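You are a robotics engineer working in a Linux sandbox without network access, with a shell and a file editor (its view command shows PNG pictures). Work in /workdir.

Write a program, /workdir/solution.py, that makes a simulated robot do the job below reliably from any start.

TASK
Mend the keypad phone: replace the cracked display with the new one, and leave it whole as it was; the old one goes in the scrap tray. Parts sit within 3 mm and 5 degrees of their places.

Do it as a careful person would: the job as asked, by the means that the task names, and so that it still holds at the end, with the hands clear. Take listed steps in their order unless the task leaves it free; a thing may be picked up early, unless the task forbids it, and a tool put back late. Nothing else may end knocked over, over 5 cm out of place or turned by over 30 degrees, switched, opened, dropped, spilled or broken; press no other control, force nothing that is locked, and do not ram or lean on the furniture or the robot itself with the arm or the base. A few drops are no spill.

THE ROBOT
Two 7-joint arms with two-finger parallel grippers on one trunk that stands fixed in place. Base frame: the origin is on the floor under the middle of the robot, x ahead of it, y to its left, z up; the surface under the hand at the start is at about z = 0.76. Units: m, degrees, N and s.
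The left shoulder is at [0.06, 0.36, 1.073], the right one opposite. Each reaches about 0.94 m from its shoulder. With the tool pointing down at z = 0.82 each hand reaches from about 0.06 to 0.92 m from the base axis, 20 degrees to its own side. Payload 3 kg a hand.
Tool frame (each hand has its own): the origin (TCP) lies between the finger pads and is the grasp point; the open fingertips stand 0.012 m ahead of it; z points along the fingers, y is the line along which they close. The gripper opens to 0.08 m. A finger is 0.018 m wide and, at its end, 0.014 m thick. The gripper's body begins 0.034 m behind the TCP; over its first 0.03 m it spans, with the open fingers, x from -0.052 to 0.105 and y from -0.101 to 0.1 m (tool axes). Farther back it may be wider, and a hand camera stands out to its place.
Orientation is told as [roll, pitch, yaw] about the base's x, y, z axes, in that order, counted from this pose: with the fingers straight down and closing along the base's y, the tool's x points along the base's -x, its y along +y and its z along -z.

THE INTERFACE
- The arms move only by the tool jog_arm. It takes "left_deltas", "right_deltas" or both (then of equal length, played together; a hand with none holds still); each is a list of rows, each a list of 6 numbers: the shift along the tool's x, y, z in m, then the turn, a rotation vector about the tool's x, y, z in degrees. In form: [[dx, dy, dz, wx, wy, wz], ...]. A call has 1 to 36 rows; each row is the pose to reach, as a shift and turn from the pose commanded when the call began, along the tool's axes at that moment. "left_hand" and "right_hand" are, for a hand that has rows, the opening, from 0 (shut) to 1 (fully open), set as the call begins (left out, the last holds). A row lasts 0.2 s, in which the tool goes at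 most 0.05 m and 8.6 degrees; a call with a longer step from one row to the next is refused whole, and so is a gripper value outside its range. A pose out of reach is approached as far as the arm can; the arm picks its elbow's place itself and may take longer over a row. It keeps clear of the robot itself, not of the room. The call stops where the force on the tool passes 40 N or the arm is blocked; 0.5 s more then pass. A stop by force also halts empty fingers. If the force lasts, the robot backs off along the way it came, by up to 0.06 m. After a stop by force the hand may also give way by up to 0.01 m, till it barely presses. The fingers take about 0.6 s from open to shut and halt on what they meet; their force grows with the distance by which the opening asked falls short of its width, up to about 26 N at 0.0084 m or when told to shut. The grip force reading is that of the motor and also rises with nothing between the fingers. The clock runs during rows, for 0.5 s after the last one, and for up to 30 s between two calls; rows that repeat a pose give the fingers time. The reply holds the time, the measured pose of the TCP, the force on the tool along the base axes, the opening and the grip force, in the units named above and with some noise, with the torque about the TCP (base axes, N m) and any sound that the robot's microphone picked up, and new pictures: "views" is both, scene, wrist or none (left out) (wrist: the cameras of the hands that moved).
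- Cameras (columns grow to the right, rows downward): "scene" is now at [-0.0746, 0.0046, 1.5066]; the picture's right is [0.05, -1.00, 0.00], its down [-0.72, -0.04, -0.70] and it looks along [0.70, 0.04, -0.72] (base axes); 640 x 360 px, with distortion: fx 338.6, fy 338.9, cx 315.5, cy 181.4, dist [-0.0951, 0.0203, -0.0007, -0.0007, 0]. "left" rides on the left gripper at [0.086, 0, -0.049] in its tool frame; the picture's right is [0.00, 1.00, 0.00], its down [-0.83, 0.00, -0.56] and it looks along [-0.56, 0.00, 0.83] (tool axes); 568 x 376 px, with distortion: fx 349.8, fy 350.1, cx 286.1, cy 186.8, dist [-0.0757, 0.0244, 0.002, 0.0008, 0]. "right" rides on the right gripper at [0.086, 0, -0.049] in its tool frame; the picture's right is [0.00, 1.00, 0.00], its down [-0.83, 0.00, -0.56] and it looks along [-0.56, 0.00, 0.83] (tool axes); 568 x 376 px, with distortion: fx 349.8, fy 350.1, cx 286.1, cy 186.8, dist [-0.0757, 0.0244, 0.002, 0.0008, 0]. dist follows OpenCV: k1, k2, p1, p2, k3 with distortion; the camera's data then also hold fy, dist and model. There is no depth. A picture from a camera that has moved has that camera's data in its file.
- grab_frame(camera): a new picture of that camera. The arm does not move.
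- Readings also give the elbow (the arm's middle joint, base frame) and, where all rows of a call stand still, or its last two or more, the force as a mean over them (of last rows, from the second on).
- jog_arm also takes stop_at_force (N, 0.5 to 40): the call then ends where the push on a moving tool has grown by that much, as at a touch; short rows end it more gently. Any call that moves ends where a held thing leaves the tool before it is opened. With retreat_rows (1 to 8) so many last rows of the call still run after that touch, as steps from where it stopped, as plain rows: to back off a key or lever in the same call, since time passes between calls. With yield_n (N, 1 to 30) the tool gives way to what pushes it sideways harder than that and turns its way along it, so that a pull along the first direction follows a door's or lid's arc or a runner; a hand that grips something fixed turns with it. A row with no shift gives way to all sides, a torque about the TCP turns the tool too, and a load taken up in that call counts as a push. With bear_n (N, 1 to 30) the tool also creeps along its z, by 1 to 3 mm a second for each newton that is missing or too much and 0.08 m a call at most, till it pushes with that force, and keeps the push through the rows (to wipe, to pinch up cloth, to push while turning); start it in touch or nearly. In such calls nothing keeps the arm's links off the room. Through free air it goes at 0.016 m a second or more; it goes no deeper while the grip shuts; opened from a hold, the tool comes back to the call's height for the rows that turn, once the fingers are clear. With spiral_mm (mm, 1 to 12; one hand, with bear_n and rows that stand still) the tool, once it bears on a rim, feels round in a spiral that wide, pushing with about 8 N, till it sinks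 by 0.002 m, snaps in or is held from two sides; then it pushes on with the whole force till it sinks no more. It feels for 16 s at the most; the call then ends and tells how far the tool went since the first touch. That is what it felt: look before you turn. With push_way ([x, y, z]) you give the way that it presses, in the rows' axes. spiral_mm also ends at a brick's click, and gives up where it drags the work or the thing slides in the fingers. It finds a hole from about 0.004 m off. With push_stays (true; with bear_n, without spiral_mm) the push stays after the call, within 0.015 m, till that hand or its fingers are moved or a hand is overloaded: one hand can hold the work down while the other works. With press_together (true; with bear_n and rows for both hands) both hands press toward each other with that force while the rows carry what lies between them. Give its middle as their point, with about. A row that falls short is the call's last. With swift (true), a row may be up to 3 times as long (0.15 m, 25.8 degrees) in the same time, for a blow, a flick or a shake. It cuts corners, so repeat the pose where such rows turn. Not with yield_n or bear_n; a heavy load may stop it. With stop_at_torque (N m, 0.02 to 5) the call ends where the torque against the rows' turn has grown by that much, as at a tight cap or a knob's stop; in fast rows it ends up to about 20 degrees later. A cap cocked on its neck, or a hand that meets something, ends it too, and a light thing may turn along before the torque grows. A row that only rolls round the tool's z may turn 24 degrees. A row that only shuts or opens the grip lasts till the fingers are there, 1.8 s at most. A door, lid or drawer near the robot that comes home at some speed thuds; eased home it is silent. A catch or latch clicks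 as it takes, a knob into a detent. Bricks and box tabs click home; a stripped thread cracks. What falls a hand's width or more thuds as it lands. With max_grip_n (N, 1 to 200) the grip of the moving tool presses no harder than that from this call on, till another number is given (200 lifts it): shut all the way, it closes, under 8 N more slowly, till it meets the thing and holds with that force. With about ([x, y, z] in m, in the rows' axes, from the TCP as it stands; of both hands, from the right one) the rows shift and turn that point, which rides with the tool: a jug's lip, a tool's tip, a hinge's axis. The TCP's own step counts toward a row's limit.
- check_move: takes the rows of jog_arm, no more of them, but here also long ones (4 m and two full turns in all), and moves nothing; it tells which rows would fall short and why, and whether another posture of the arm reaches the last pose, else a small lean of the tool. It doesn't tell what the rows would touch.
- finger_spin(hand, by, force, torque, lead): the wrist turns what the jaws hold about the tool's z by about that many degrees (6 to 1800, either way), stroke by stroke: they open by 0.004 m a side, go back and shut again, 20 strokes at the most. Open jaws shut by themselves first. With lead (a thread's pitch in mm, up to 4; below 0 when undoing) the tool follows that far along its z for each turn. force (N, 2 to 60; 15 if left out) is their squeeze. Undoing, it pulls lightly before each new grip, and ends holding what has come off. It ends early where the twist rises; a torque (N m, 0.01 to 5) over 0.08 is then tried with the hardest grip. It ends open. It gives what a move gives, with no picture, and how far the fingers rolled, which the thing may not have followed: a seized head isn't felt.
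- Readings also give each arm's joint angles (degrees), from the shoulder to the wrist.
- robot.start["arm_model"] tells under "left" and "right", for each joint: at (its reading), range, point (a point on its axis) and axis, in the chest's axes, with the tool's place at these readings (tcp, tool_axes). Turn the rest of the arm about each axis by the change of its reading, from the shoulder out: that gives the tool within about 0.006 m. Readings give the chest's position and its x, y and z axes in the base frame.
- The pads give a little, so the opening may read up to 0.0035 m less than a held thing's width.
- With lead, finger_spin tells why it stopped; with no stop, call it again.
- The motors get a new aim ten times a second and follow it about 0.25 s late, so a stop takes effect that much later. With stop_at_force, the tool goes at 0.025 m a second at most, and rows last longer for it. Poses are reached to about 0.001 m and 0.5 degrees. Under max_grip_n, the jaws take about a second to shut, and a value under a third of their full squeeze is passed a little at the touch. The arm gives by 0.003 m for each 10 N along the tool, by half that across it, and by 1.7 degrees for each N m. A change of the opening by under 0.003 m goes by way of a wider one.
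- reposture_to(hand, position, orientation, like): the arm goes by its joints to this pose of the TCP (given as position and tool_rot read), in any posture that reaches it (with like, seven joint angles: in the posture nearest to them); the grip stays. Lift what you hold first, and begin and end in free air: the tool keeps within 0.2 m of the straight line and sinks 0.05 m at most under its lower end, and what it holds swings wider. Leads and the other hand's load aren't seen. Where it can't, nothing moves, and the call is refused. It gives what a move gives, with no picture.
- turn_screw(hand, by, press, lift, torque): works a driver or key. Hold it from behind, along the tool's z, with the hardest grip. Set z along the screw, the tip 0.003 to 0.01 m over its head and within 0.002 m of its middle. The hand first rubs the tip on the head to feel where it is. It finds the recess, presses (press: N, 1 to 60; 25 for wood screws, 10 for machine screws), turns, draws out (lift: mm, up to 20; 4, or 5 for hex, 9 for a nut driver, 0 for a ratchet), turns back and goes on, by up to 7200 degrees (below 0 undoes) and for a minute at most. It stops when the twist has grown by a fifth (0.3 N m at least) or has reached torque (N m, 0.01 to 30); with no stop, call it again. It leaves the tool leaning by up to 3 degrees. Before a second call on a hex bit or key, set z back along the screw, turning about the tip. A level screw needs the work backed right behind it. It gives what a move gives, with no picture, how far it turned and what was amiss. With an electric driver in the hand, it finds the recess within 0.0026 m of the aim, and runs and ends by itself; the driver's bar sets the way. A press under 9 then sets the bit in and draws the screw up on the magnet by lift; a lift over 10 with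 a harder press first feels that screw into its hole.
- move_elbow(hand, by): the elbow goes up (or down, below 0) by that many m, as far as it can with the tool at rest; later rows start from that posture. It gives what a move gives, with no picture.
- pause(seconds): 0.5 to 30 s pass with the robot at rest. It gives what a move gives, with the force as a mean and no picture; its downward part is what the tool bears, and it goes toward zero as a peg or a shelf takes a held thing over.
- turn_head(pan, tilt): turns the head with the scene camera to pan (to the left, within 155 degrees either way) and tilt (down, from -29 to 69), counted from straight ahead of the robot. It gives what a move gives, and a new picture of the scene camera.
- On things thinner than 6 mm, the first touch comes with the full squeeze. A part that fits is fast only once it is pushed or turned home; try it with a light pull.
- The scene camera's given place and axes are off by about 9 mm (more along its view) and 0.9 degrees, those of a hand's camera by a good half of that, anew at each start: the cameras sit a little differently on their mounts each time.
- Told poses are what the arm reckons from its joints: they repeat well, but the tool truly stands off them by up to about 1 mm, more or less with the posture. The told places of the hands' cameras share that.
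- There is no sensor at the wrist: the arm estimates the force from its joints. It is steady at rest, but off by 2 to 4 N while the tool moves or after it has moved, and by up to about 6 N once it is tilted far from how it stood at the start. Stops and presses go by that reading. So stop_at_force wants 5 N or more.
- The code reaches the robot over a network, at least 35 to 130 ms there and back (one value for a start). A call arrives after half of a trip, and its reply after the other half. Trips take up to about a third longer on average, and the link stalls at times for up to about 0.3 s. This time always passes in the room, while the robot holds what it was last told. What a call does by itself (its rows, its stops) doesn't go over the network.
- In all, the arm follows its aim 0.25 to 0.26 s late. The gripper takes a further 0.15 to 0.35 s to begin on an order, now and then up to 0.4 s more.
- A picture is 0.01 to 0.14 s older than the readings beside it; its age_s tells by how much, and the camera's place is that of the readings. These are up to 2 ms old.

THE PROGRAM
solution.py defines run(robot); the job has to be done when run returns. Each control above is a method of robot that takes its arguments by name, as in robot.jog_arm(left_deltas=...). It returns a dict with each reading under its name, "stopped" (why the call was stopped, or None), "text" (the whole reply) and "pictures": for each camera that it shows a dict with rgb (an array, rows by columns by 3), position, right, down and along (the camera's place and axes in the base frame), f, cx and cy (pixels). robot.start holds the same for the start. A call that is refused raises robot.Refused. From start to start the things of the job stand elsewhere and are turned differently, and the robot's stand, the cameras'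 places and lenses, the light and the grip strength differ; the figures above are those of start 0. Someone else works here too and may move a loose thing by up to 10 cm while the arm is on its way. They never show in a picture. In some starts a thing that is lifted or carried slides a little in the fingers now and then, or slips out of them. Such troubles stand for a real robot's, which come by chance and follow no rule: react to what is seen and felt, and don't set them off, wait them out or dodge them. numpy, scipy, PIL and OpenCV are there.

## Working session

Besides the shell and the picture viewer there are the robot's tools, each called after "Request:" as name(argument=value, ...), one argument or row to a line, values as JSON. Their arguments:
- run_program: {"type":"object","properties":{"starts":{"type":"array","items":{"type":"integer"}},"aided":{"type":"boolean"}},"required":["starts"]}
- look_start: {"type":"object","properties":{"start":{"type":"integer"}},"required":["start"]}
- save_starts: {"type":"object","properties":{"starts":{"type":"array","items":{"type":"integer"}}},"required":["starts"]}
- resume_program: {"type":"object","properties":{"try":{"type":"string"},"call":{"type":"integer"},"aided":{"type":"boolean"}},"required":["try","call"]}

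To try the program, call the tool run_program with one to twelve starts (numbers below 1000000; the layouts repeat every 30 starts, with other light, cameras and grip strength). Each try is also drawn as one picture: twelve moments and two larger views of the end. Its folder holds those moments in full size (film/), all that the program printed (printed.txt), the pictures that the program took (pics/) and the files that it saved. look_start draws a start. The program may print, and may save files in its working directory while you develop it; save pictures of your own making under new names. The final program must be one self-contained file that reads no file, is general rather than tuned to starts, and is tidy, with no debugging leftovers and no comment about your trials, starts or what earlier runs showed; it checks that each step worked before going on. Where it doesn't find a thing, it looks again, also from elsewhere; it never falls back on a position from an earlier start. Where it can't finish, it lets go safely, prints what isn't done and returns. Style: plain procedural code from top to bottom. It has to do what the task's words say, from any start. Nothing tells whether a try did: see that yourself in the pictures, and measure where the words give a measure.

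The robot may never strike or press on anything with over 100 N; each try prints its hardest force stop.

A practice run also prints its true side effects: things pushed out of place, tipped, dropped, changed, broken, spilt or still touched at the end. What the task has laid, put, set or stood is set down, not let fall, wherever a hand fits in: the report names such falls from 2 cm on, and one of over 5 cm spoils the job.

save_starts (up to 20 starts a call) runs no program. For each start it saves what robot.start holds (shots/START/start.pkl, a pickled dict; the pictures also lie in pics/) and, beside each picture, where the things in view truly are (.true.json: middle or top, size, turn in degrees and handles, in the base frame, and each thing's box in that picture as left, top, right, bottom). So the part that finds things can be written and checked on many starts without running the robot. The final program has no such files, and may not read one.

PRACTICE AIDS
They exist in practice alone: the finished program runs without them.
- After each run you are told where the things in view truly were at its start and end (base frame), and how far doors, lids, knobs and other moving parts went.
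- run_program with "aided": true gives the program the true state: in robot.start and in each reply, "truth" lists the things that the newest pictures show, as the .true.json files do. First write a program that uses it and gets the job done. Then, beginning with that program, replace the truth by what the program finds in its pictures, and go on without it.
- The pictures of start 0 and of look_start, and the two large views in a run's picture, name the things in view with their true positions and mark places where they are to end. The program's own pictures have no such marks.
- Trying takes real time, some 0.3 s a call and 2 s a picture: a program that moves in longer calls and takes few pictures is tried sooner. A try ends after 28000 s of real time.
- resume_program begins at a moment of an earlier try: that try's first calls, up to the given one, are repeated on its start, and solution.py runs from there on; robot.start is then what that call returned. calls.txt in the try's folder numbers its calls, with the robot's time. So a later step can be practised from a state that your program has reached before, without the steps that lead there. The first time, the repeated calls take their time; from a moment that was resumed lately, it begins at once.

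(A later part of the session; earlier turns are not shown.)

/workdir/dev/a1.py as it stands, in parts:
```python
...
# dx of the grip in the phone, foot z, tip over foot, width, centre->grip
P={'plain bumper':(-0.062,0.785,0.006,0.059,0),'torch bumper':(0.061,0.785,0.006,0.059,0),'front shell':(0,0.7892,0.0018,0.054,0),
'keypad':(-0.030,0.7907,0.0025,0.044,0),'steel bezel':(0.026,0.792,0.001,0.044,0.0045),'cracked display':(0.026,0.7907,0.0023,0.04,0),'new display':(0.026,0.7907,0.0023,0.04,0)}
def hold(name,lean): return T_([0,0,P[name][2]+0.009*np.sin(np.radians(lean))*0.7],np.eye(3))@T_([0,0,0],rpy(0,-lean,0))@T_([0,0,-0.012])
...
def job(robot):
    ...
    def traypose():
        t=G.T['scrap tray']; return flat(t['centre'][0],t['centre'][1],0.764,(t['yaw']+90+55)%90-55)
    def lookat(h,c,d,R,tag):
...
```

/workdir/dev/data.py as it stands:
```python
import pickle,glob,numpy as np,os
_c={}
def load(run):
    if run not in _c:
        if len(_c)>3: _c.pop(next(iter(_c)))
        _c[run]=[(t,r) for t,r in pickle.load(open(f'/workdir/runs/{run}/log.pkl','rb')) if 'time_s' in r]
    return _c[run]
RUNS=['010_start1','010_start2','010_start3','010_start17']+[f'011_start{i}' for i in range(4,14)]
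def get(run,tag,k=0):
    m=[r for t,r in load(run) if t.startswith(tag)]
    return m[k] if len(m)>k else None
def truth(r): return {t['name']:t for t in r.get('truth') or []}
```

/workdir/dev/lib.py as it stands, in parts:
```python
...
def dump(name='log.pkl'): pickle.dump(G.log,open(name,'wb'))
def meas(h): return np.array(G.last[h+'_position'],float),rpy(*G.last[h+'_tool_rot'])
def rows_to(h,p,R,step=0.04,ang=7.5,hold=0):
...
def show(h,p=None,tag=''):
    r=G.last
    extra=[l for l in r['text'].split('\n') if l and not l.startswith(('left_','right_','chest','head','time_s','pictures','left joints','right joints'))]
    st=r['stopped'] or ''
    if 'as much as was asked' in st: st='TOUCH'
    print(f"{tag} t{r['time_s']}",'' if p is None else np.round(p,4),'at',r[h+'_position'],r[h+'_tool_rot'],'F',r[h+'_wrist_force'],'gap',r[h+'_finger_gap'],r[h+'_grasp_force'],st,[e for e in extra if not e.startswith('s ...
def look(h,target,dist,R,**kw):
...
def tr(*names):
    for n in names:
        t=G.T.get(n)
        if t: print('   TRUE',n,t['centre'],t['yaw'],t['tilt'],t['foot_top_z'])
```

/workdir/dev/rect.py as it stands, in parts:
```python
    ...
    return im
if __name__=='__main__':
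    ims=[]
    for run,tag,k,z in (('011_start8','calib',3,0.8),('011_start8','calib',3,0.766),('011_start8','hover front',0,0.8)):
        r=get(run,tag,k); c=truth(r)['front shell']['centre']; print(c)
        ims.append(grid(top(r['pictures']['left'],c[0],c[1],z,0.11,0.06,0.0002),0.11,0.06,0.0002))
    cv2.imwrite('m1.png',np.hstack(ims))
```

View /workdir/m1.png

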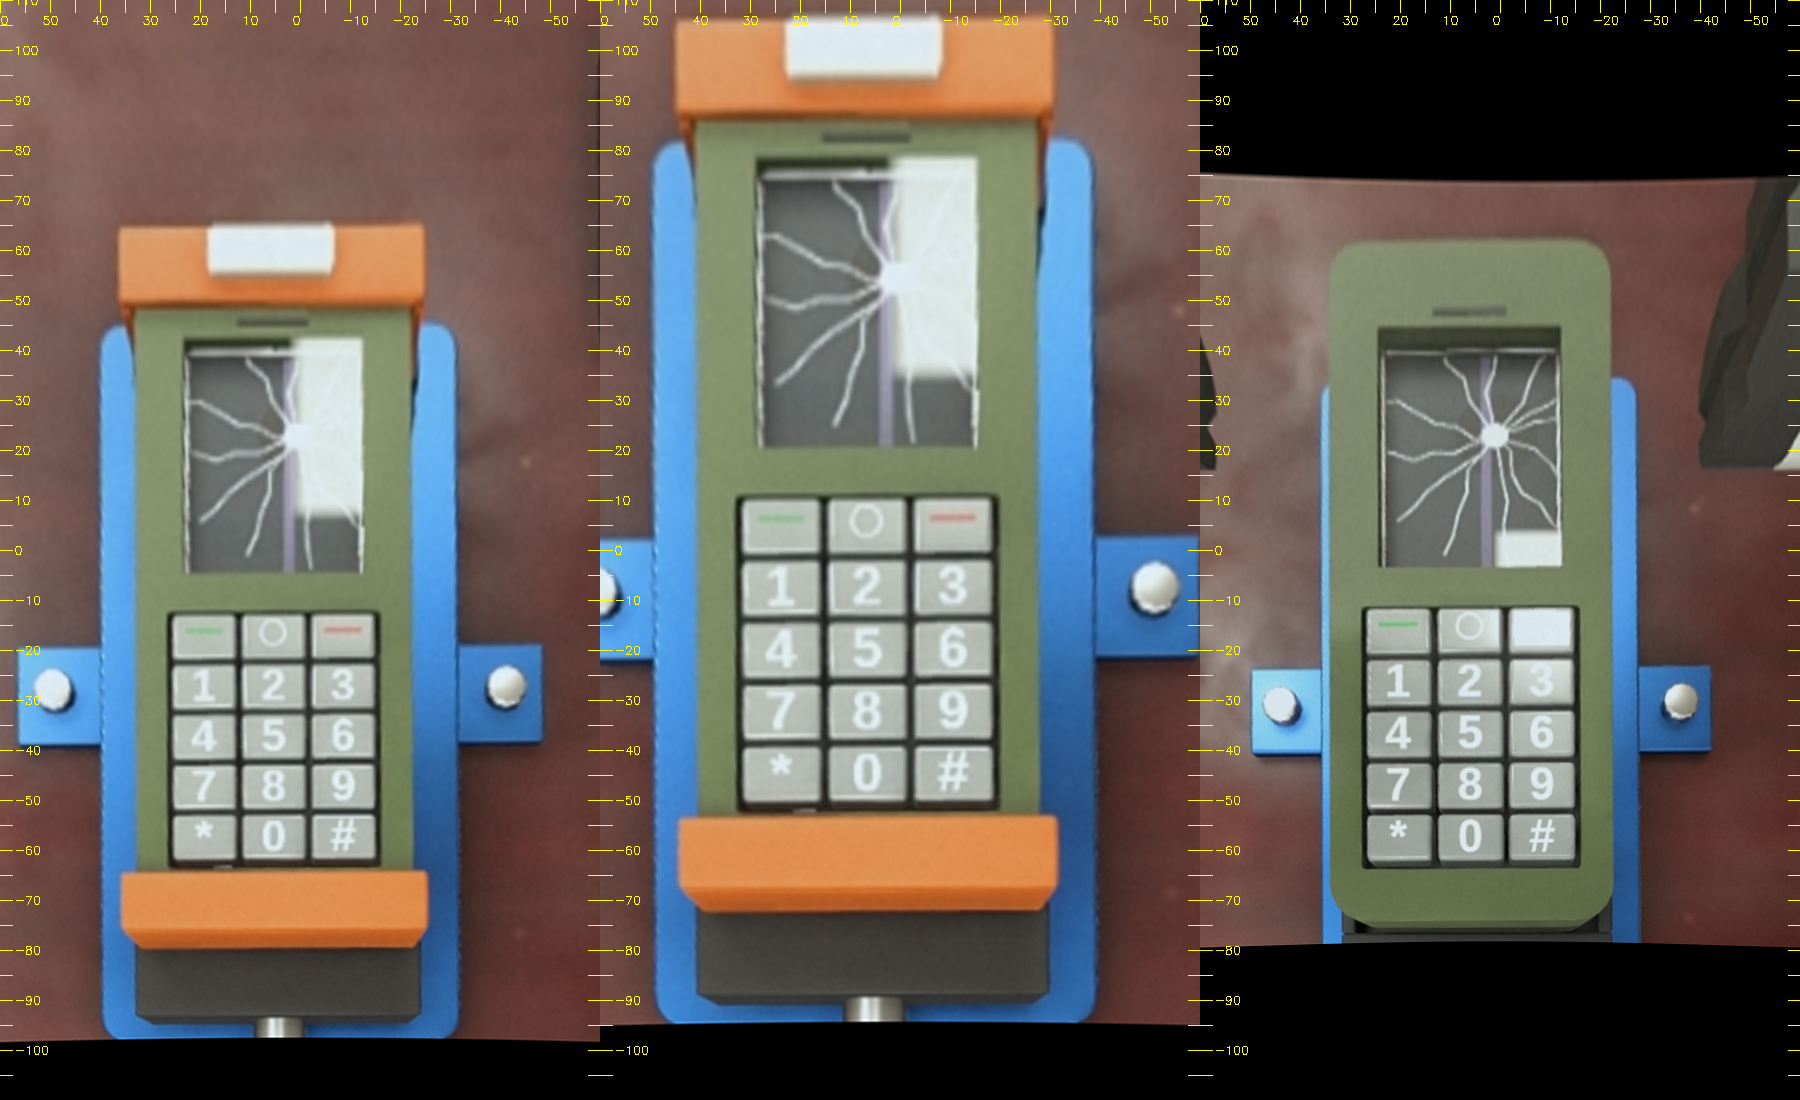

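```bash
cd /workdir && cat > dev/vis.py <<'E'
from types import SimpleNamespace

import cv2
import numpy as np
from scipy.spatial.transform import Rotation

# ---------------------------------------------------------------- poses

def pose(x=0.0, y=0.0, z=0.0, roll=0.0, pitch=0.0, yaw=0.0):
    """A 4 x 4 pose from a place (m) and turns about x, y and z (degrees)."""
    matrix = np.eye(4)
    matrix[:3, :3] = Rotation.from_euler("xyz", [roll, pitch, yaw], degrees=True).as_matrix()
    matrix[:3, 3] = x, y, z
    return matrix


def angles(matrix):
    """Roll, pitch and yaw of a pose."""
    return Rotation.from_matrix(matrix[:3, :3]).as_euler("xyz", degrees=True)


def moved(matrix, x=0.0, y=0.0, z=0.0):
    """The pose shifted along the base's axes."""
    return pose(x, y, z) @ matrix


def apply(matrix, points):
    return points @ matrix[:3, :3].T + matrix[:3, 3]


inverse = np.linalg.inv
DOWN = pose(pitch=180)  # the tool with its fingers straight down


def tool_pose(reply, hand):
    return pose(*reply[hand + "_position"], *reply[hand + "_tool_rot"]) @ DOWN


# ---------------------------------------------------------------- shapes

# Mixes of red, green and blue in which a surface stands out from what lies beside it.
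COLOURS = {"light": (0, 0.5, 0.5), "dark": (0, -0.5, -0.5), "orange": (0.7, 0, -0.7),
           "green": (-0.8, 1.6, -0.8), "blue": (-0.6, 0, 0.6), "red": (0.8, -0.4, -0.4)}
MIXES = np.array(list(COLOURS.values()), np.float32)
FACES = {"near": (0, 0), "far": (0, 1), "right": (1, 0), "left": (1, 1), "foot": (2, 0), "top": (2, 1)}


def borders(box, colour, faces=tuple(FACES), sides=tuple(FACES), outline=False):
    """Edges round some faces of a box (x0, x1, y0, y1, z0, z1 in mm).

    An outline edge counts only where the shape is seen against its background.
    """
    box = np.reshape(box, (3, 2)) / 1000
    edges = []
    for axis, end in (FACES[face] for face in faces):
        for side_axis, side_end in (FACES[side] for side in sides):
            if side_axis != axis:
                ends = box.T.copy()
                ends[:, axis], ends[:, side_axis] = box[axis, end], box[side_axis, side_end]
                normal = np.eye(3)[axis] * (2 * end - 1)
                outward = np.eye(3)[side_axis] * (2 * side_end - 1)
                edges.append((ends, normal, outward, list(COLOURS).index(colour), outline))
    return edges


def shape(boxes, colour, marks=(), corner=0.0, spacing=0.002, counts=None):
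    """Points along the outline of some boxes and along marks, without the rounded corners."""
    edges = list(marks)
    if colour:
        edges += [edge for box in boxes for edge in borders(box, colour, outline=True)]
    rows = []
    for i, (ends, normal, outward, mix, outline) in enumerate(edges):
        count = int(np.linalg.norm(ends[1] - ends[0]) / spacing) if counts is None else counts[i]
        for part in (np.arange(count) + 1) / (count + 1):
            rows.append((ends[0] + part * (ends[1] - ends[0]), normal, outward, mix, outline, i))
    points, normals, outwards, mixes, outlines, ids = map(np.array, zip(*rows))
    solids = np.reshape(boxes, (-1, 3, 2)) / 1000
    low, high = solids[:, :, 0].min(0), solids[:, :, 1].max(0)
    keep = (np.minimum(points - low, high - points)[:, :2] >= corner / 1000 - 1e-9).any(1) | (corner == 0)
    return SimpleNamespace(points=points, normals=normals, outwards=outwards, mixes=mixes, outlines=outlines,
                           keep=keep, solids=solids, low=low, high=high,
                           counts=np.bincount(ids, minlength=len(edges)))


def crossing(eye, points, solids):
    """Where the ray from the eye through each point first meets a solid: 1 at the point, inf if never."""
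    rays = (points - eye)[:, None, :, None] + 1e-12
    reach = (solids[None] - eye[:, None]) / rays
    enter, leave = reach.min(3).max(2), reach.max(3).min(2)
    return np.where((enter < leave) & (leave > 0), enter, np.inf).min(1)


# ---------------------------------------------------------------- pictures

def make_view(reply, camera, mount=np.eye(4)):
    """A picture with its camera's pose, corrected by how the camera sits on its mount."""
    picture = reply["pictures"][camera]
    told = np.eye(4)
    told[:3] = np.column_stack([picture[key] for key in ("right", "down", "along", "position")])
    view = SimpleNamespace(image=cv2.GaussianBlur(picture["rgb"].astype(np.float32), (0, 0), 0.7),
                           lens=[picture[key] for key in ("f", "fy", "cx", "cy")], dist=picture["dist"],
                           camera=told @ mount, tool=None, maps={})
    if camera != "scene":
        view.tool, view.gap = tool_pose(reply, camera), reply[camera + "_finger_gap"]
    return view


def project(view, x, y, z):
    """Column and row of points given along the camera's axes."""
    (fx, fy, cx, cy), (k1, k2, p1, p2, k3) = view.lens, view.dist
    z = np.maximum(z, 1e-3)
    x, y = x / z, y / z
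    r2 = x * x + y * y
    scale = 1 + r2 * (k1 + r2 * (k2 + r2 * k3)) + 2 * (p1 * y + p2 * x)
    return fx * (x * scale + p2 * r2) + cx, fy * (y * scale + p1 * r2) + cy


def pixels(view, place, points):
    """Where the points of a thing at this place lie in the picture."""
    return np.stack(project(view, *np.moveaxis(apply(inverse(view.camera) @ place, points), -1, 0)), -1)


def colours_at(view, spots):
    spots = spots.astype(np.float32)
    return cv2.remap(view.image, spots[..., 0], spots[..., 1], cv2.INTER_LINEAR, borderMode=cv2.BORDER_REPLICATE)


def in_sight(view, place, points, margin=3):
    """Which points are in the picture and not behind a finger."""
    spots = pixels(view, place, points)
    seen = ((spots > margin) & (spots < np.array(view.image.shape[1::-1]) - 1 - margin)).all(1)
    if view.tool is not None:
        inner = view.gap / 2 + 0.001
        fingers = np.array([[(-0.0095, 0.0095), sorted(side * (inner + np.array(span))), reach]
                            for side in (-1, 1) for span, reach in (((0, 0.0145), (-0.04, 0.0125)),
                                                                    ((0.008, 0.03), (-0.04, -0.004)))])
        to_tool = inverse(view.tool)
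        seen &= crossing((to_tool @ view.camera)[:3, 3], apply(to_tool @ place, points), fingers) > 1
    return seen


def edges_seen(view, model, place, whole=False):
    """The model's points that show from here, their pixels, and the way out of their face in the picture."""
    eye = (inverse(place) @ view.camera)[:3, 3]
    to_eye = eye - model.points
    index = np.flatnonzero(model.keep & ((to_eye * model.normals).sum(1) > 0)
                           & ~(model.outlines & ((to_eye * model.outwards).sum(1) > 0)))
    points, normals, outwards = model.points[index], model.normals[index], model.outwards[index]
    outlines = model.outlines[index]
    meets = crossing(eye, points + 0.0004 * (normals + outwards * outlines[:, None]), model.solids)
    clear = np.where(outlines, np.isinf(meets), meets > 1)
    if not whole:
        clear &= in_sight(view, place, points)
    points, along = points[clear], np.cross(normals, outwards)[clear]
    spots = pixels(view, place, points)
    along = pixels(view, place, points + 0.0005 * along) - spots
    along /= np.linalg.norm(along, axis=1, keepdims=True) + 1e-9
    return index[clear], spots, along[:, ::-1] * (-1, 1)


def nearest_edges(view, mixes, spots, outs, window):
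    """How far outward the matching edge lies from each spot (px), and how clear it is (0 to 1)."""
    steps = np.arange(-window - 1, window + 1.1, 0.5)
    lines = spots[:, None] + steps[:, None] * outs[:, None]
    aside = (outs[:, ::-1] * (-1, 1))[:, None]
    profile = sum(colours_at(view, lines + shift * aside) for shift in (-1.5, 0, 1.5)) / 3
    profile = np.einsum("nsc,nc->ns", profile, MIXES[mixes])
    fall = profile[:, :-2] - profile[:, 2:]
    before, here, after = fall[:, :-2], fall[:, 1:-1], fall[:, 2:]
    offsets = steps[2:-2] + 0.25 * (after - before) / np.maximum(2 * here - before - after, 1e-6)
    clear = np.where((here > 1) & (here >= before) & (here > after), here / (np.abs(here) + 6), 0)
    offsets = np.where(clear > 0, offsets, 0)
    best = np.arange(len(spots)), np.argmax(clear * np.exp(-0.5 * (offsets / window) ** 2), 1)
    return offsets[best], clear[best]


def align(scene, spread, windows=(6, 4, 3, 2, 2)):
    """Finds the numbers for which the models' edges lie on those in the pictures.

    scene(numbers) lists (view, model, place, whole); the numbers are expected within spread of 0.
    Gives the numbers and, for each entry, the share of its points that met an edge.
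    """
    spread = np.array(spread, float)
    guess = np.zeros(len(spread))
    for window in windows:
        entries = scene(guess * spread)
        nudged = [scene((guess + 0.01 * unit) * spread) for unit in np.eye(len(guess))]
        misses, weights, slopes = [], [], []
        for k, (view, model, place, whole) in enumerate(entries):
            index, spots, outs = edges_seen(view, model, place, whole)
            if len(index) == 0:
                misses.append(np.zeros(0)), weights.append(np.zeros(0)), slopes.append(np.zeros((0, len(guess))))
                continue
            miss, weight = nearest_edges(view, model.mixes[index], spots, outs, window)
            misses.append(miss)
            weights.append(weight)
            slopes.append(np.column_stack([((pixels(other[k][0], other[k][2], model.points[index]) - spots)
                                            * outs).sum(1) / 0.01 for other in nudged]))
        miss, weight, slope = map(np.concatenate, (misses, weights, slopes))
        step = np.zeros(len(guess))
        for width in (window, window / 2, window / 4, window / 4):
            trust = weight / (1 + ((miss - slope @ step) / width) ** 2) ** 2
            step = np.linalg.solve(slope.T * trust @ slope + np.eye(len(guess)), slope.T @ (trust * miss) - guess)
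        guess += step
    shares = [np.sum(np.minimum(2 * weight, 1) * np.exp(-0.5 * (miss - slope @ step) ** 2)) / max(len(miss), 20)
              for miss, weight, slope in zip(misses, weights, slopes)]
    return guess * spread, shares
E
cat > dev/mods.py <<'E'
from vis import *
D=dict(
 f_x=9.0,f_in=9.6,f_out=13.8,f_tip=12.0,f_sin=0.0,f_sout=0.0,
 p_x0=-5.5,p_x1=5.5,p_w=29.5,p_z0=0.,p_z1=17.,p_seam=15.,
 t_x0=-7.,t_x1=7.,t_w=29.5,t_z0=0.,t_z1=17.,t_in=27.5,t_back=5.,t_under=15.,l_x0=-4.,l_x1=4.,l_w=12.,l_z=20.,
 s_x0=-65.,s_x1=65.,s_w=27.,s_z0=0.,s_z1=10.8,s_zp=8.8,w_x0=3.,w_x1=49.,w_w=17.5,o_x0=-56.,o_x1=-4.5,o_w=21.,
 k_x0=-26.5,k_x1=26.5,k_w=22.,k_z0=0.,k_z1=4.5,k_top=10.3,k_first=-20.,k_px=10.,k_py=13.5,k_hx=4.3,k_hy=6.1,
 b_x0=-28.,b_x1=28.,b_w=22.,b_z0=0.,b_z1=4.6,b_zp=4.,b_i0=-23.,b_i1=23.,b_iw=17.,b_t=-36.,b_tw=12.,b_tz=0.6,
 d_x0=-26.,d_x1=26.,d_w=20.,d_z0=0.,d_z1=5.2,g_x0=-25.6,g_x1=25.6,g_w=19.6,d_tx=-21.,d_tw=5.5,
 h_x0=-90.,h_x1=90.,h_w=38.,h_z=6.,e_x=11.,e_w=58.,e_z=2.,
 r_x=50.,r_y=55.,r_z=20.,r_z0=0.,
 s_plain=-62.,s_torch=61.,s_key=-30.,s_bez=26.,s_disp=26.,
)
TOP=('top',); SIDES=('left','right')
def build(name,D=D,counts=None):
    d=SimpleNamespace(**D); kw=dict(counts=counts)
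    if name in('fingerL','fingerR'):
        s=1 if name=='fingerL' else -1
        y=sorted((s*d.f_in,s*d.f_out))
        m=shape([(-9,d.f_x,*y,-5,d.f_tip)],None,borders((-9,d.f_x,*y,-5,d.f_tip),'light',('far',),('left','right','top')),spacing=0.0008,**kw)
        up=(d.f_tip-m.points[:,2]*1000); inner=np.abs(np.abs(m.points[:,1])*1000-d.f_in)<1e-6
        m.points[:,1]+=s*up*np.where(inner,d.f_sin,d.f_sout)/17/1000
        return m
    if name=='plain bumper':
        b=(d.p_x0,d.p_x1,-d.p_w,d.p_w,d.p_z0,d.p_z1)
        return shape([b],'orange',borders((d.p_x0,d.p_x1,-d.p_w,d.p_w,d.p_z0,d.p_seam),'orange',('near',),TOP),spacing=0.0015,**kw)
    if name=='torch bumper':
        w=d.t_w
        B=[(d.t_x0,d.t_x1,-w,w,d.t_under,d.t_z1),(d.t_back,d.t_x1,-w,w,d.t_z0,d.t_z1),(d.t_x0,d.t_x1,-w,-d.t_in,d.t_z0,d.t_z1),(d.t_x0,d.t_x1,d.t_in,w,d.t_z0,d.t_z1)]
        lamp=(d.l_x0,d.l_x1,-d.l_w,d.l_w,d.t_z1,d.l_z)
        m=shape(B,'orange',borders(lamp,'light',TOP,SIDES+('far',))+borders(lamp,'light',('near',),('foot',))+borders((d.t_x0,d.t_x1,-d.t_in,d.t_in,d.t_under,d.t_z1),'orange',('near',),('foot',)),spacing=0.0015,**kw)
        m.solids=np.vstack([m.solids,np.reshape(lamp,(1,3,2))/1000]); return m
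    if name=='front shell':
        w=d.s_w; z=(d.s_zp,d.s_z1); Z=(d.s_z0,d.s_z1)
        B=[(d.s_x0,d.o_x0,-w,w,*z),(d.o_x1,d.w_x0,-w,w,*z),(d.w_x1,d.s_x1,-w,w,*z)]
        for s in (-1,1):
            B+=[(d.s_x0,d.o_x1,*sorted((s*d.o_w,s*w)),*z),(d.o_x1,d.s_x1,*sorted((s*d.w_w,s*w)),*z),(d.s_x0,d.s_x1,*sorted((s*(w-1.5),s*w)),*Z)]
        B+=[(d.s_x0,d.s_x0+1.5,-w,w,*Z),(d.s_x1-1.5,d.s_x1,-w,w,*Z)]
        return shape(B,'green',corner=8,spacing=0.003,**kw)
    if name=='keypad':
        marks=[];keys=[]
        for i in range(5):
            for j in (-1,0,1):
                x=d.k_first+i*d.k_px;y=j*d.k_py
                marks+=borders((x-d.k_hx,x+d.k_hx,y-d.k_hy,y+d.k_hy,0,d.k_top),'light',TOP,SIDES+('far',))
        m=shape([(d.k_x0,d.k_x1,-d.k_w,d.k_w,d.k_z0,d.k_z1)],'light',marks,corner=2.5,spacing=0.0025,**kw)
        m.solids=np.vstack([m.solids,np.reshape((d.k_first-d.k_hx,d.k_first+4*d.k_px+d.k_hx,-d.k_py-d.k_hy,d.k_py+d.k_hy,0,d.k_top),(1,3,2))/1000]); return m
    if name=='steel bezel':
        w=d.b_w; z=(d.b_zp,d.b_z1); Z=(d.b_z0,d.b_z1)
        B=[(d.b_x0,d.b_i0,-w,w,*z),(d.b_i1,d.b_x1,-w,w,*z),(d.b_x0,d.b_x0+1,-w,w,*Z),(d.b_x1-1,d.b_x1,-w,w,*Z),(d.b_t,d.b_x0,-d.b_tw,d.b_tw,0,d.b_tz)]
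        for s in (-1,1): B+=[(d.b_x0,d.b_x1,*sorted((s*d.b_iw,s*w)),*z),(d.b_x0,d.b_x1,*sorted((s*(w-1),s*w)),*Z)]
        return shape(B,'light',**kw)
    if name in('cracked display','new display'):
        b=(d.d_x0,d.d_x1,-d.d_w,d.d_w,d.d_z0,d.d_z1)
        marks=borders((d.g_x0,d.g_x1,-d.g_w,d.g_w,0,d.d_z1),'dark',TOP)+borders(b,'light',('near',),SIDES+('foot',))+borders((d.g_x0,d.d_tx,-d.d_tw,d.d_tw,0,d.d_z1),'orange',TOP)
        return shape([b],None,marks,spacing=0.0015,**kw)
    if name=='holder':
        B=[(d.h_x0,d.h_x1,-d.h_w,d.h_w,0,d.h_z),(-d.e_x,d.e_x,-d.e_w,d.e_w,0,d.e_z)]
        m=shape(B,'blue',spacing=0.003,**kw)
        m.keep&=~((np.abs(m.points[:,1])>d.h_w/1000-0.007)&((m.points[:,0]<d.h_x0/1000+0.007)|(m.points[:,0]>d.h_x1/1000-0.007)))
        m.solids=np.vstack([m.solids,np.reshape([(-85,85,-30,30,6,25),(-67,68,-29,29,20,42),(-106,-80,-6,6,10,22)],(-1,3,2))/1000]); return m
    if name=='scrap tray':
        return shape([(-d.r_x,d.r_x,-d.r_y,d.r_y,d.r_z0,d.r_z)],'red',corner=11,spacing=0.004,**kw)
def seats(D=D):
    return {'holder':(0,0),'plain bumper':(D['s_plain'],25),'torch bumper':(D['s_torch'],25),'front shell':(0,29.2),'keypad':(D['s_key'],30.7),'steel bezel':(D['s_bez'],32),'cracked display':(D['s_disp'],30.7),'new display':(D['s_disp'],30.7)}
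def draw(view,items,sc=2,crop=None):
    im=cv2.resize(np.clip(view.image,0,255).astype(np.uint8)[...,::-1].copy(),None,fx=sc,fy=sc,interpolation=cv2.INTER_CUBIC)
    for m,T,whole in items:
        idx,sp,out=edges_seen(view,m,T,whole)
        if not len(idx): continue
        miss,w=nearest_edges(view,m.mixes[idx],sp,out,2)
        for s,o,e,ww in zip(sp,out,miss,w):
            p=(s+0.5)*sc-0.5
            cv2.circle(im,tuple(np.round(p*16).astype(int)),20,(0,255,0) if ww>0.3 and abs(e)<1 else (0,255,255) if ww>0.3 else (255,0,255),-1,cv2.LINE_AA,4)
    if view.tool is not None: im=np.ascontiguousarray(im[::-1,::-1])
    if crop: im=im[crop[1]*sc:crop[3]*sc,crop[0]*sc:crop[2]*sc]
    return im
def sheet(ims,cols,out='/workdir/m1.png'):
    h=max(i.shape[0] for i in ims); w=max(i.shape[1] for i in ims)
    W=np.zeros((h*((len(ims)+cols-1)//cols),w*cols,3),np.uint8)
    for i,im in enumerate(ims): W[h*(i//cols):h*(i//cols)+im.shape[0],w*(i%cols):w*(i%cols)+im.shape[1]]=im
    cv2.imwrite(out,W)
E
cat > dev/t1.py <<'E'
import sys; sys.path.insert(0,'/workdir/dev')
from data import *; from mods import *
import copy,time
M={n:build(n) for n in ('fingerL','fingerR','holder','plain bumper','torch bumper','front shell','keypad','steel bezel','new display')}
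S=seats()
def with_mount(v,q):
    w=copy.copy(v); w.camera=v.camera@pose(*q); return w
run='011_start8'
rs=[get(run,'calib',k) for k in range(4)]; c=truth(rs[0])['front shell']['centre']
V=[make_view(r,'left') for r in rs]
names=('holder','plain bumper','torch bumper','front shell','keypad')
def scene(q):
    out=[]
    for v in V:
        v=with_mount(v,q)
        out+=[(v,M[n],pose(c[0]+S[n][0]/1000,c[1],0.76+S[n][1]/1000),False) for n in names]
    return out
t=time.time()
q,sh=align(scene,[.005]*3+[.5]*3,(24,16,12,8,6,4,3,2,2)); print(q,np.round(sh,2),time.time()-t)
ims=[]
for v in V:
    w=with_mount(v,q)
    ims.append(draw(w,[(m,T,wh) for vv,m,T,wh in scene(q)[:5]]+[(M['fingerL'],v.tool@pose(y=v.gap/2),True),(M['fingerR'],v.tool@pose(y=-v.gap/2),True)],2,(60,0,510,376)))
sheet(ims,2)
E
python3 dev/t1.py
```

```text
[-0.00546639  0.00602361  0.00778149  0.01460359  0.05458272  0.32382385] [0.09 0.72 0.61 0.76 0.65 0.08 0.71 0.57 0.69 0.67 0.06 0.67 0.57 0.6
 0.72 0.07 0.76 0.54 0.73 0.65] 0.35062241554260254
```

View /workdir/m1.png

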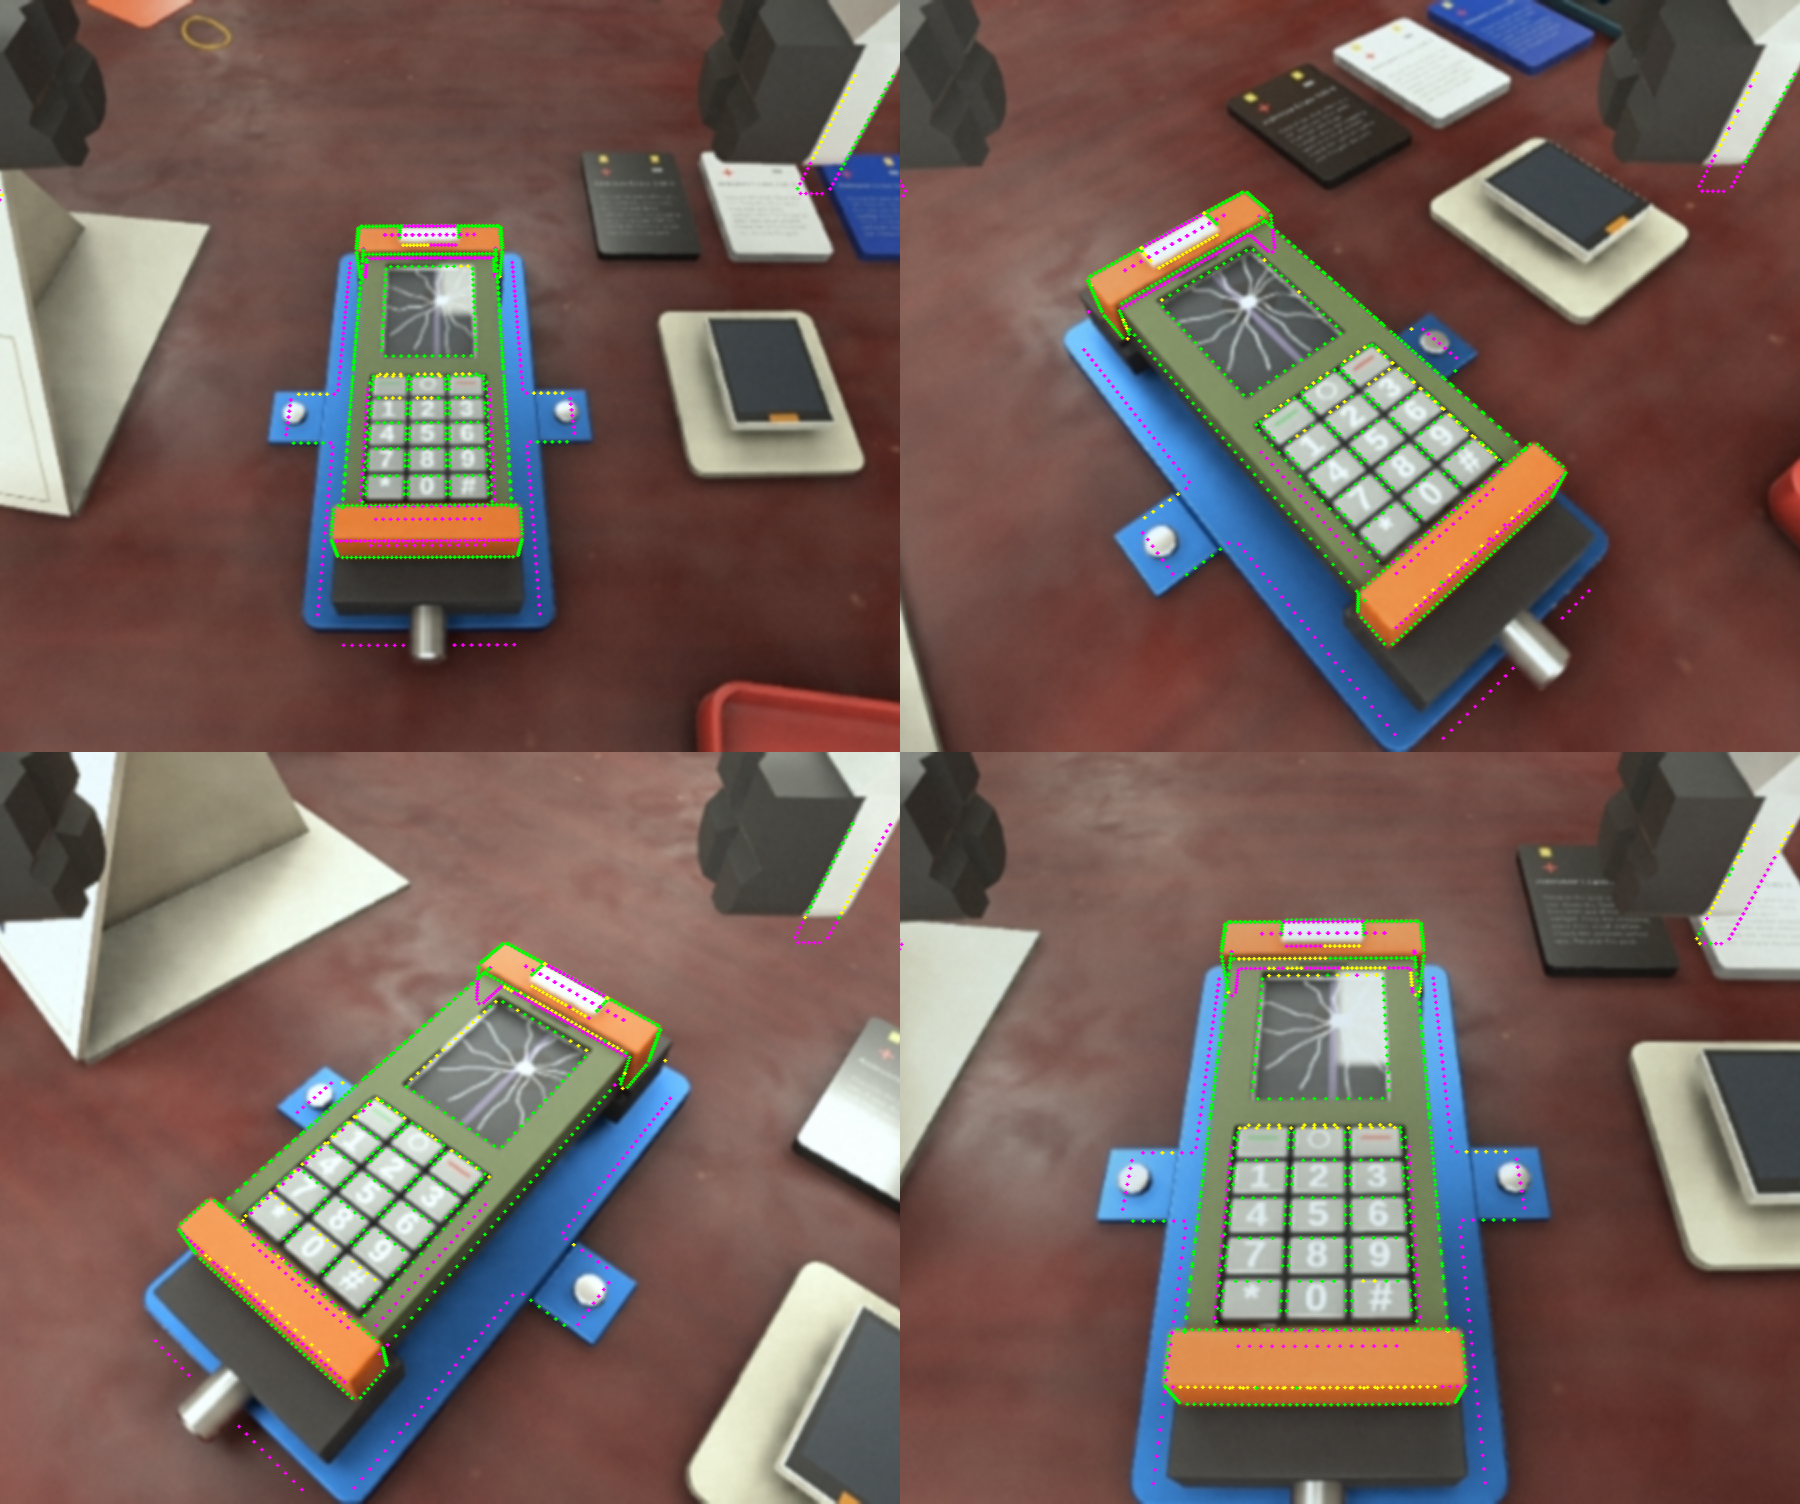

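```bash
cd /workdir && python3 - <<'E'
s=open('dev/vis.py').read()
s=s.replace('''                           camera=told @ mount, tool=None, maps={})
    if camera != "scene":
        view.tool, view.gap = tool_pose(reply, camera), reply[camera + "_finger_gap"]
    return view
''','''                           camera=told @ mount, tool=None, screens=[], maps={})
    if camera != "scene":
        view.tool, view.gap = tool_pose(reply, camera), reply[camera + "_finger_gap"]
        fingers = [((-0.0095, 0.0095), sorted(side * (view.gap / 2 + np.array(across))), along)
                   for side in (-1, 1) for across, along in FINGER]
        view.screens.append((view.tool, np.array(fingers)))
    return view
''')
a=s.index('def in_sight'); b=s.index('def edges_seen')
s=s[:a]+'''def in_sight(view, place, points):
    """Which points are in the picture and not behind a finger or another screen."""
    spots = pixels(view, place, points)
    seen = ((spots > 3) & (spots < np.array(view.image.shape[1::-1]) - 4)).all(1)
    for screen, solids in view.screens:
        to_screen = inverse(screen)
        seen &= crossing((to_screen @ view.camera)[:3, 3], apply(to_screen @ place, points), solids) > 1
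    return seen


'''+s[b:]
s=s.replace('''# ---------------------------------------------------------------- pictures
''','''# ---------------------------------------------------------------- pictures

FINGER = (((0.0015, 0.0155), (-0.04, 0.009)), ((0.008, 0.03), (-0.04, -0.006)))  # from the pad outward, and along z

''')
open('dev/vis.py','w').write(s)
s=open('dev/mods.py').read()
s=s.replace("f_tip=12.0","f_tip=7.5").replace("h_x0=-90.,h_x1=90.,h_w=38.,h_z=6.,e_x=11.,e_w=58.","h_x0=-85.,h_x1=85.,h_w=43.,h_z=6.,e_x=12.,e_w=66.").replace("l_x0=-4.,l_x1=4.","l_x0=-2.,l_x1=6.")
s=s.replace("-5,d.f_tip","-8,d.f_tip")
s=s.replace("TOP=('top',)","import os,json\nif os.path.exists('/workdir/dev/D.json'): D.update(json.load(open('/workdir/dev/D.json')))\nD0=dict(D)\nTOP=('top',)")
open('dev/mods.py','w').write(s)
E
cat > dev/learn.py <<'E'
import sys; sys.path.insert(0,'/workdir/dev')
from data import *; from mods import *
import copy,time,json,pickle
NAMES=('fingerL','fingerR','holder','plain bumper','torch bumper','front shell','keypad','steel bezel','new display','scrap tray')
ORDER=['plain bumper','torch bumper','front shell','keypad','steel bezel','cracked display']
CH=np.reshape([(-65,65,-26,26,20,32)],(-1,3,2))/1000
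SHELL=np.reshape([(-64,-56.5,-26.5,26.5,29,39.7),(49.5,64,-26.5,26.5,29,39.7),(-4,2.5,-26.5,26.5,29,39.7),(-60,60,21.3,26.5,29,39.7),(-60,60,-26.5,-21.3,29,39.7)],(-1,3,2))/1000
BUMP=np.reshape([(-67,-57,-29,29,25,41.7),(54.5,67,-29,29,40,41.7)],(-1,3,2))/1000
def with_mount(v,q):
    w=copy.copy(v); w.camera=v.camera@pose(*q); return w
def slim(r,cam):
    return {**{k:v for k,v in r.items() if k.startswith(cam)},'pictures':{cam:r['pictures'][cam]}}
def items():
    out=[]
    for run in RUNS:
        c=truth(get(run,'calib'))['front shell']['centre']; P=pose(c[0],c[1],0.76); seen=set()
        for tag,r in load(run):
            if 'left' not in r['pictures'] or r['stopped']: continue
            T=truth(r); kind,_,n=tag.partition(' ')
            it=dict(run=run,tag=tag,r=slim(r,'left'),P=P,screens=[],parts=[],sig=[.0005]*3+[.15]*3,q=np.zeros(6),fing=True)
            if kind=='calib':
                it['seated']=['holder']+ORDER[:4]; it['base']=P; it['screens']=[CH,SHELL,BUMP]
            elif kind in('hover','at') and n in ORDER and tag not in seen:
                it['seated']=[n]+(['holder'] if kind=='hover' else []); it['base']=P; it['screens']=[CH]+([SHELL] if 'bumper' in n else [])
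            elif kind in('hover','at','held') and n in T and T[n]['tilt']<1 and (kind!='held' or r['left_finger_gap']>0.03):
                t=T[n]; B=pose(*t['centre'][:2],t['foot_top_z'][0],yaw=t['yaw']+90)@pose(0.004 if 'bezel' in n else 0)
                if kind=='held': it['sig']=[.001]*3+[.5,1,1]; it['fing']=False
                else: it['sig']=[.001,.001,.0005,.15,.15,1]
                it['seated']=[]; it['parts']=[n]; it['base']=B
            elif kind=='tray' and 'scrap tray' in T:
                t=T['scrap tray']; it['seated']=[]; it['parts']=['scrap tray']; it['base']=pose(*t['centre'][:2],0.76,yaw=t['yaw']+90); it['sig']=[.001,.001,.0005,.15,.15,1]
            else: continue
            seen.add(tag); out.append(it)
    return out
def entries(it,v,M,S,q):
    B=it['base']@pose(*q); nm=lambda n:'new display' if 'display' in n else n
    E=[(nm(n),B@pose(S[n][0]/1000,0,S[n][1]/1000),False) for n in it['seated']]+[(nm(n),B,False) for n in it['parts']]
    if it['fing']: E+=[('fingerL',v.tool@pose(y=v.gap/2),True),('fingerR',v.tool@pose(y=-v.gap/2),True)]
    return E
def view(it,mq):
    v=make_view(it['r'],'left',pose(*mq)); v.screens+=[(it['P'],s) for s in it['screens']]; return v
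if __name__=='__main__':
    M={n:build(n) for n in NAMES}; S=seats()
    if os.path.exists('dev/items.pkl'): IT,MQ=pickle.load(open('dev/items.pkl','rb'))
    else:
        IT=items(); MQ={}
        for run in RUNS:
            its=[i for i in IT if i['run']==run and i['tag']=='calib']; V=[view(i,np.zeros(6)) for i in its]
            def scene(q): return [(with_mount(v,q),M[n],T,wh) for i,v in zip(its,V) for n,T,wh in entries(i,v,M,S,np.zeros(6))]
            MQ[run],sh=align(scene,[.005]*3+[.5]*3,(24,16,12,8,6,4,3,2,2)); print(run,np.round(MQ[run]*[1e3,1e3,1e3,1,1,1],2),np.round(sh[:7],2))
    K=list(D); N=len(K); SM=np.array([.005]*3+[.5]*3)
    for window in map(float,sys.argv[1:]):
        M={n:build(n) for n in NAMES}; S=seats(); dM={n:{} for n in NAMES}; dS={}
        for j,k in enumerate(K):
            D2=dict(D); D2[k]+=0.01; dS[j]=seats(D2)
            for n in NAMES:
                p=build(n,D2,M[n].counts).points
                if np.abs(p-M[n].points).max()>1e-9: dM[n][j]=p
        A=np.zeros((N+6*len(RUNS),)*2); b=np.zeros(len(A)); back=[]; stat={}
        for it in IT:
            v=view(it,MQ[it['run']]); sig=np.array(it['sig']); E=entries(it,v,M,S,it['q']); rows=[]
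            En=[entries(it,v,M,S,it['q']+0.01*sig*u) for u in np.eye(6)]; Vn=[with_mount(v,0.01*SM*u) for u in np.eye(6)]
            for e,(n,T,wh) in enumerate(E):
                m=M[n]; idx,sp,out=edges_seen(v,m,T,wh)
                if not len(idx): continue
                miss,w=nearest_edges(v,m.mixes[idx],sp,out,window); J=np.zeros((len(idx),N+12))
                f=lambda vv,TT,pp: ((pixels(vv,TT,pp[idx])-sp)*out).sum(1)/0.01
                for j,p in dM[n].items(): J[:,j]=f(v,T,p)
                if e<len(it['seated']):
                    nn=it['seated'][e]
                    for j in range(N-5,N):
                        if dS[j][nn]!=S[nn]: J[:,j]+=f(v,T@pose(1e-5),m.points)
                for j in range(6): J[:,N+j]=f(Vn[j],T,m.points); J[:,N+6+j]=f(v,En[j][e][1],m.points)
                stat.setdefault(n,[]).append(np.mean(np.minimum(2*w,1)*np.exp(-0.5*miss**2)))
                rows.append((J,miss,w/(1+(miss/(window/2))**2)**2))
            if not rows: continue
            J,miss,w=map(np.concatenate,zip(*rows)); H=J.T*w@J; g=J.T@(w*miss)
            Hn=np.linalg.inv(H[-6:,-6:]+np.eye(6)); gn=g[-6:]-it['q']/sig; C=H[:-6,-6:]
            ix=np.r_[:N,N+6*RUNS.index(it['run'])+np.arange(6)]
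            A[np.ix_(ix,ix)]+=H[:-6,:-6]-C@Hn@C.T; b[ix]+=g[:-6]-C@Hn@gn; back.append((it,ix,Hn,gn,C,sig))
        pri=np.array([3e4 if k in('p_z0','t_z0','s_z0','k_z0','b_z0','d_z0','r_z0') else 30 for k in K]+[1]*6*len(RUNS),float)
        cur=np.r_[[D[k]-D0[k] for k in K],np.concatenate([MQ[r]/SM for r in RUNS])]
        A+=np.diag(pri); b-=pri*cur
        for a_,b_ in (('p_x0','p_x1'),('t_x0','t_x1'),('s_x0','s_x1'),('k_x0','k_x1'),('b_x0','b_x1'),('d_x0','d_x1')):
            u=np.zeros(len(A)); u[K.index(a_)]=u[K.index(b_)]=1; A+=3e4*np.outer(u,u); b-=3e4*u*(D[a_]+D[b_])
        x=np.linalg.solve(A,b)
        for j,k in enumerate(K): D[k]+=x[j]
        for j,r in enumerate(RUNS): MQ[r]=MQ[r]+x[N+6*j:N+6*j+6]*SM
        for it,ix,Hn,gn,C,sig in back: it['q']=it['q']+sig*(Hn@(gn-C.T@x[ix]))
        print(window,np.abs(x[:N]).max().round(2),{n:round(np.mean(s),2) for n,s in stat.items()},flush=True)
    print(' '.join(f'{k}={v:.2f}' for k,v in D.items()))
    json.dump(D,open('dev/D.json','w')); pickle.dump((IT,MQ),open('dev/items.pkl','wb'))
E
time python3 dev/learn.py 6 6 4 4 3 3 2 2 2>&1 | sed 's/np.float64//g'
```

```text
010_start1 [-3.03 -2.79  1.83  0.05  0.36  0.03] [0.9  0.73 0.84 0.87 0.86 0.43 0.44]
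010_start2 [ 1.02 -1.58  2.17  0.45  0.34  0.57] [0.87 0.94 0.82 0.82 0.8  0.22 0.37]
010_start3 [-0.19 -1.36 -3.56 -0.27  0.33 -0.15] [0.87 0.72 0.83 0.88 0.85 0.39 0.48]
010_start17 [ 0.14 -0.66 -3.76  0.37 -0.08 -0.04] [0.89 0.7  0.85 0.89 0.8  0.44 0.52]
011_start4 [ 1.12  4.08  8.15 -0.13 -0.25 -0.34] [0.88 0.73 0.86 0.88 0.82 0.46 0.52]
011_start5 [ 1.91 -0.12 -6.46  0.29  0.4  -0.63] [0.88 0.74 0.84 0.8  0.75 0.39 0.41]
011_start6 [-1.74 -3.36 -4.12 -0.84  0.33 -0.31] [0.88 0.8  0.83 0.8  0.79 0.42 0.43]
011_start7 [-1.62 -1.17 11.44  0.07  0.37 -0.24] [0.86 0.87 0.8  0.78 0.81 0.1  0.09]
011_start8 [-5.49  6.23  7.76  0.08  0.06  0.32] [0.89 0.72 0.83 0.88 0.87 0.15 0.58]
011_start9 [-3.09 -1.2   3.88  0.22  0.06 -0.14] [0.83 0.88 0.84 0.79 0.82 0.16 0.41]
011_start10 [ 5.06  1.76 -1.27  0.09 -0.22  0.82] [0.85 0.72 0.86 0.87 0.89 0.11 0.58]
011_start11 [ -2.24   1.38 -18.4    0.57   0.06  -0.53] [0.9  0.73 0.86 0.87 0.85 0.52 0.52]
011_start12 [-2.4   4.73  5.93 -1.21  0.13 -0.45] [0.87 0.67 0.75 0.86 0.77 0.07 0.12]
011_start13 [ 0.37  0.64 -4.07  0.26  0.31  0.35] [0.86 0.73 0.84 0.84 0.85 0.27 0.42]
6.0 2.31 {'holder': (0.53), 'plain bumper': (0.48), 'torch bumper': (0.52), 'front shell': (0.53), 'keypad': (0.57), 'fingerL': (0.35), 'fingerR': (0.38), 'steel bezel': (0.41), 'scrap tray': (0.62), 'new display': (0.4)}
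6.0 0.45 {'holder': (0.91), 'plain bumper': (0.79), 'torch bumper': (0.85), 'front shell': (0.74), 'keypad': (0.8), 'fingerL': (0.63), 'fingerR': (0.65), 'steel bezel': (0.79), 'scrap tray': (0.87), 'new display': (0.83)}
4.0 0.1 {'holder': (0.92), 'plain bumper': (0.81), 'torch bumper': (0.87), 'front shell': (0.78), 'keypad': (0.84), 'fingerL': (0.7), 'fingerR': (0.7), 'steel bezel': (0.82), 'scrap tray': (0.89), 'new display': (0.88)}
4.0 0.07 {'holder': (0.92), 'plain bumper': (0.81), 'torch bumper': (0.87), 'front shell': (0.79), 'keypad': (0.85), 'fingerL': (0.71), 'fingerR': (0.71), 'steel bezel': (0.83), 'scrap tray': (0.89), 'new display': (0.88)}
3.0 0.06 {'holder': (0.92), 'plain bumper': (0.81), 'torch bumper': (0.87), 'front shell': (0.8), 'keypad': (0.85), 'fingerL': (0.72), 'fingerR': (0.71), 'steel bezel': (0.84), 'scrap tray': (0.89), 'new display': (0.88)}
3.0 0.16 {'holder': (0.92), 'plain bumper': (0.81), 'torch bumper': (0.87), 'front shell': (0.8), 'keypad': (0.85), 'fingerL': (0.72), 'fingerR': (0.71), 'steel bezel': (0.84), 'scrap tray': (0.89), 'new display': (0.88)}
2.0 0.31 {'holder': (0.92), 'plain bumper': (0.81), 'torch bumper': (0.87), 'front shell': (0.8), 'keypad': (0.85), 'fingerL': (0.72), 'fingerR': (0.71), 'steel bezel': (0.84), 'scrap tray': (0.89), 'new display': (0.88)}
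2.0 0.29 {'holder': (0.91), 'plain bumper': (0.81), 'torch bumper': (0.87), 'front shell': (0.8), 'keypad': (0.85), 'fingerL': (0.71), 'fingerR': (0.71), 'steel bezel': (0.84), 'scrap tray': (0.89), 'new display': (0.88)}
f_x=9.28 f_in=9.43 f_out=14.32 f_tip=9.57 f_sin=0.07 f_sout=0.20 p_x0=-5.56 p_x1=5.56 p_w=29.46 p_z0=0.00 p_z1=16.46 p_seam=14.26 t_x0=-6.91 t_x1=6.91 t_w=29.56 t_z0=0.00 t_z1=16.50 t_in=27.89 t_back=4.98 t_under=14.95 l_x0=-2.81 l_x1=4.26 l_w=12.00 l_z=18.83 s_x0=-64.82 s_x1=64.82 s_w=26.86 s_z0=-0.00 s_z1=10.68 s_zp=7.80 w_x0=2.22 w_x1=49.09 w_w=17.93 o_x0=-55.16 o_x1=-4.43 o_w=21.08 k_x0=-26.93 k_x1=26.93 k_w=21.23 k_z0=-0.00 k_z1=4.51 k_top=9.54 k_first=-19.64 k_px=9.75 k_py=13.45 k_hx=4.66 k_hy=5.98 b_x0=-27.53 b_x1=27.53 b_w=21.90 b_z0=-0.00 b_z1=4.30 b_zp=4.48 b_i0=-23.56 b_i1=22.13 b_iw=17.05 b_t=-36.25 b_tw=12.08 b_tz=0.63 d_x0=-26.02 d_x1=26.02 d_w=19.81 d_z0=0.00 d_z1=4.85 g_x0=-25.45 g_x1=25.44 g_w=19.43 d_tx=-21.85 d_tw=5.56 h_x0=-85.93 h_x1=85.07 h_w=42.53 h_z=8.30 e_x=11.59 e_w=65.02 e_z=2.32 r_x=49.59 r_y=54.81 r_z=19.47 r_z0=0.00 s_plain=-62.43 s_torch=60.84 s_key=-30.79 s_bez=25.92 s_disp=25.37
real	0m55.310s
user	1m23.139s
sys	0m1.371s
```

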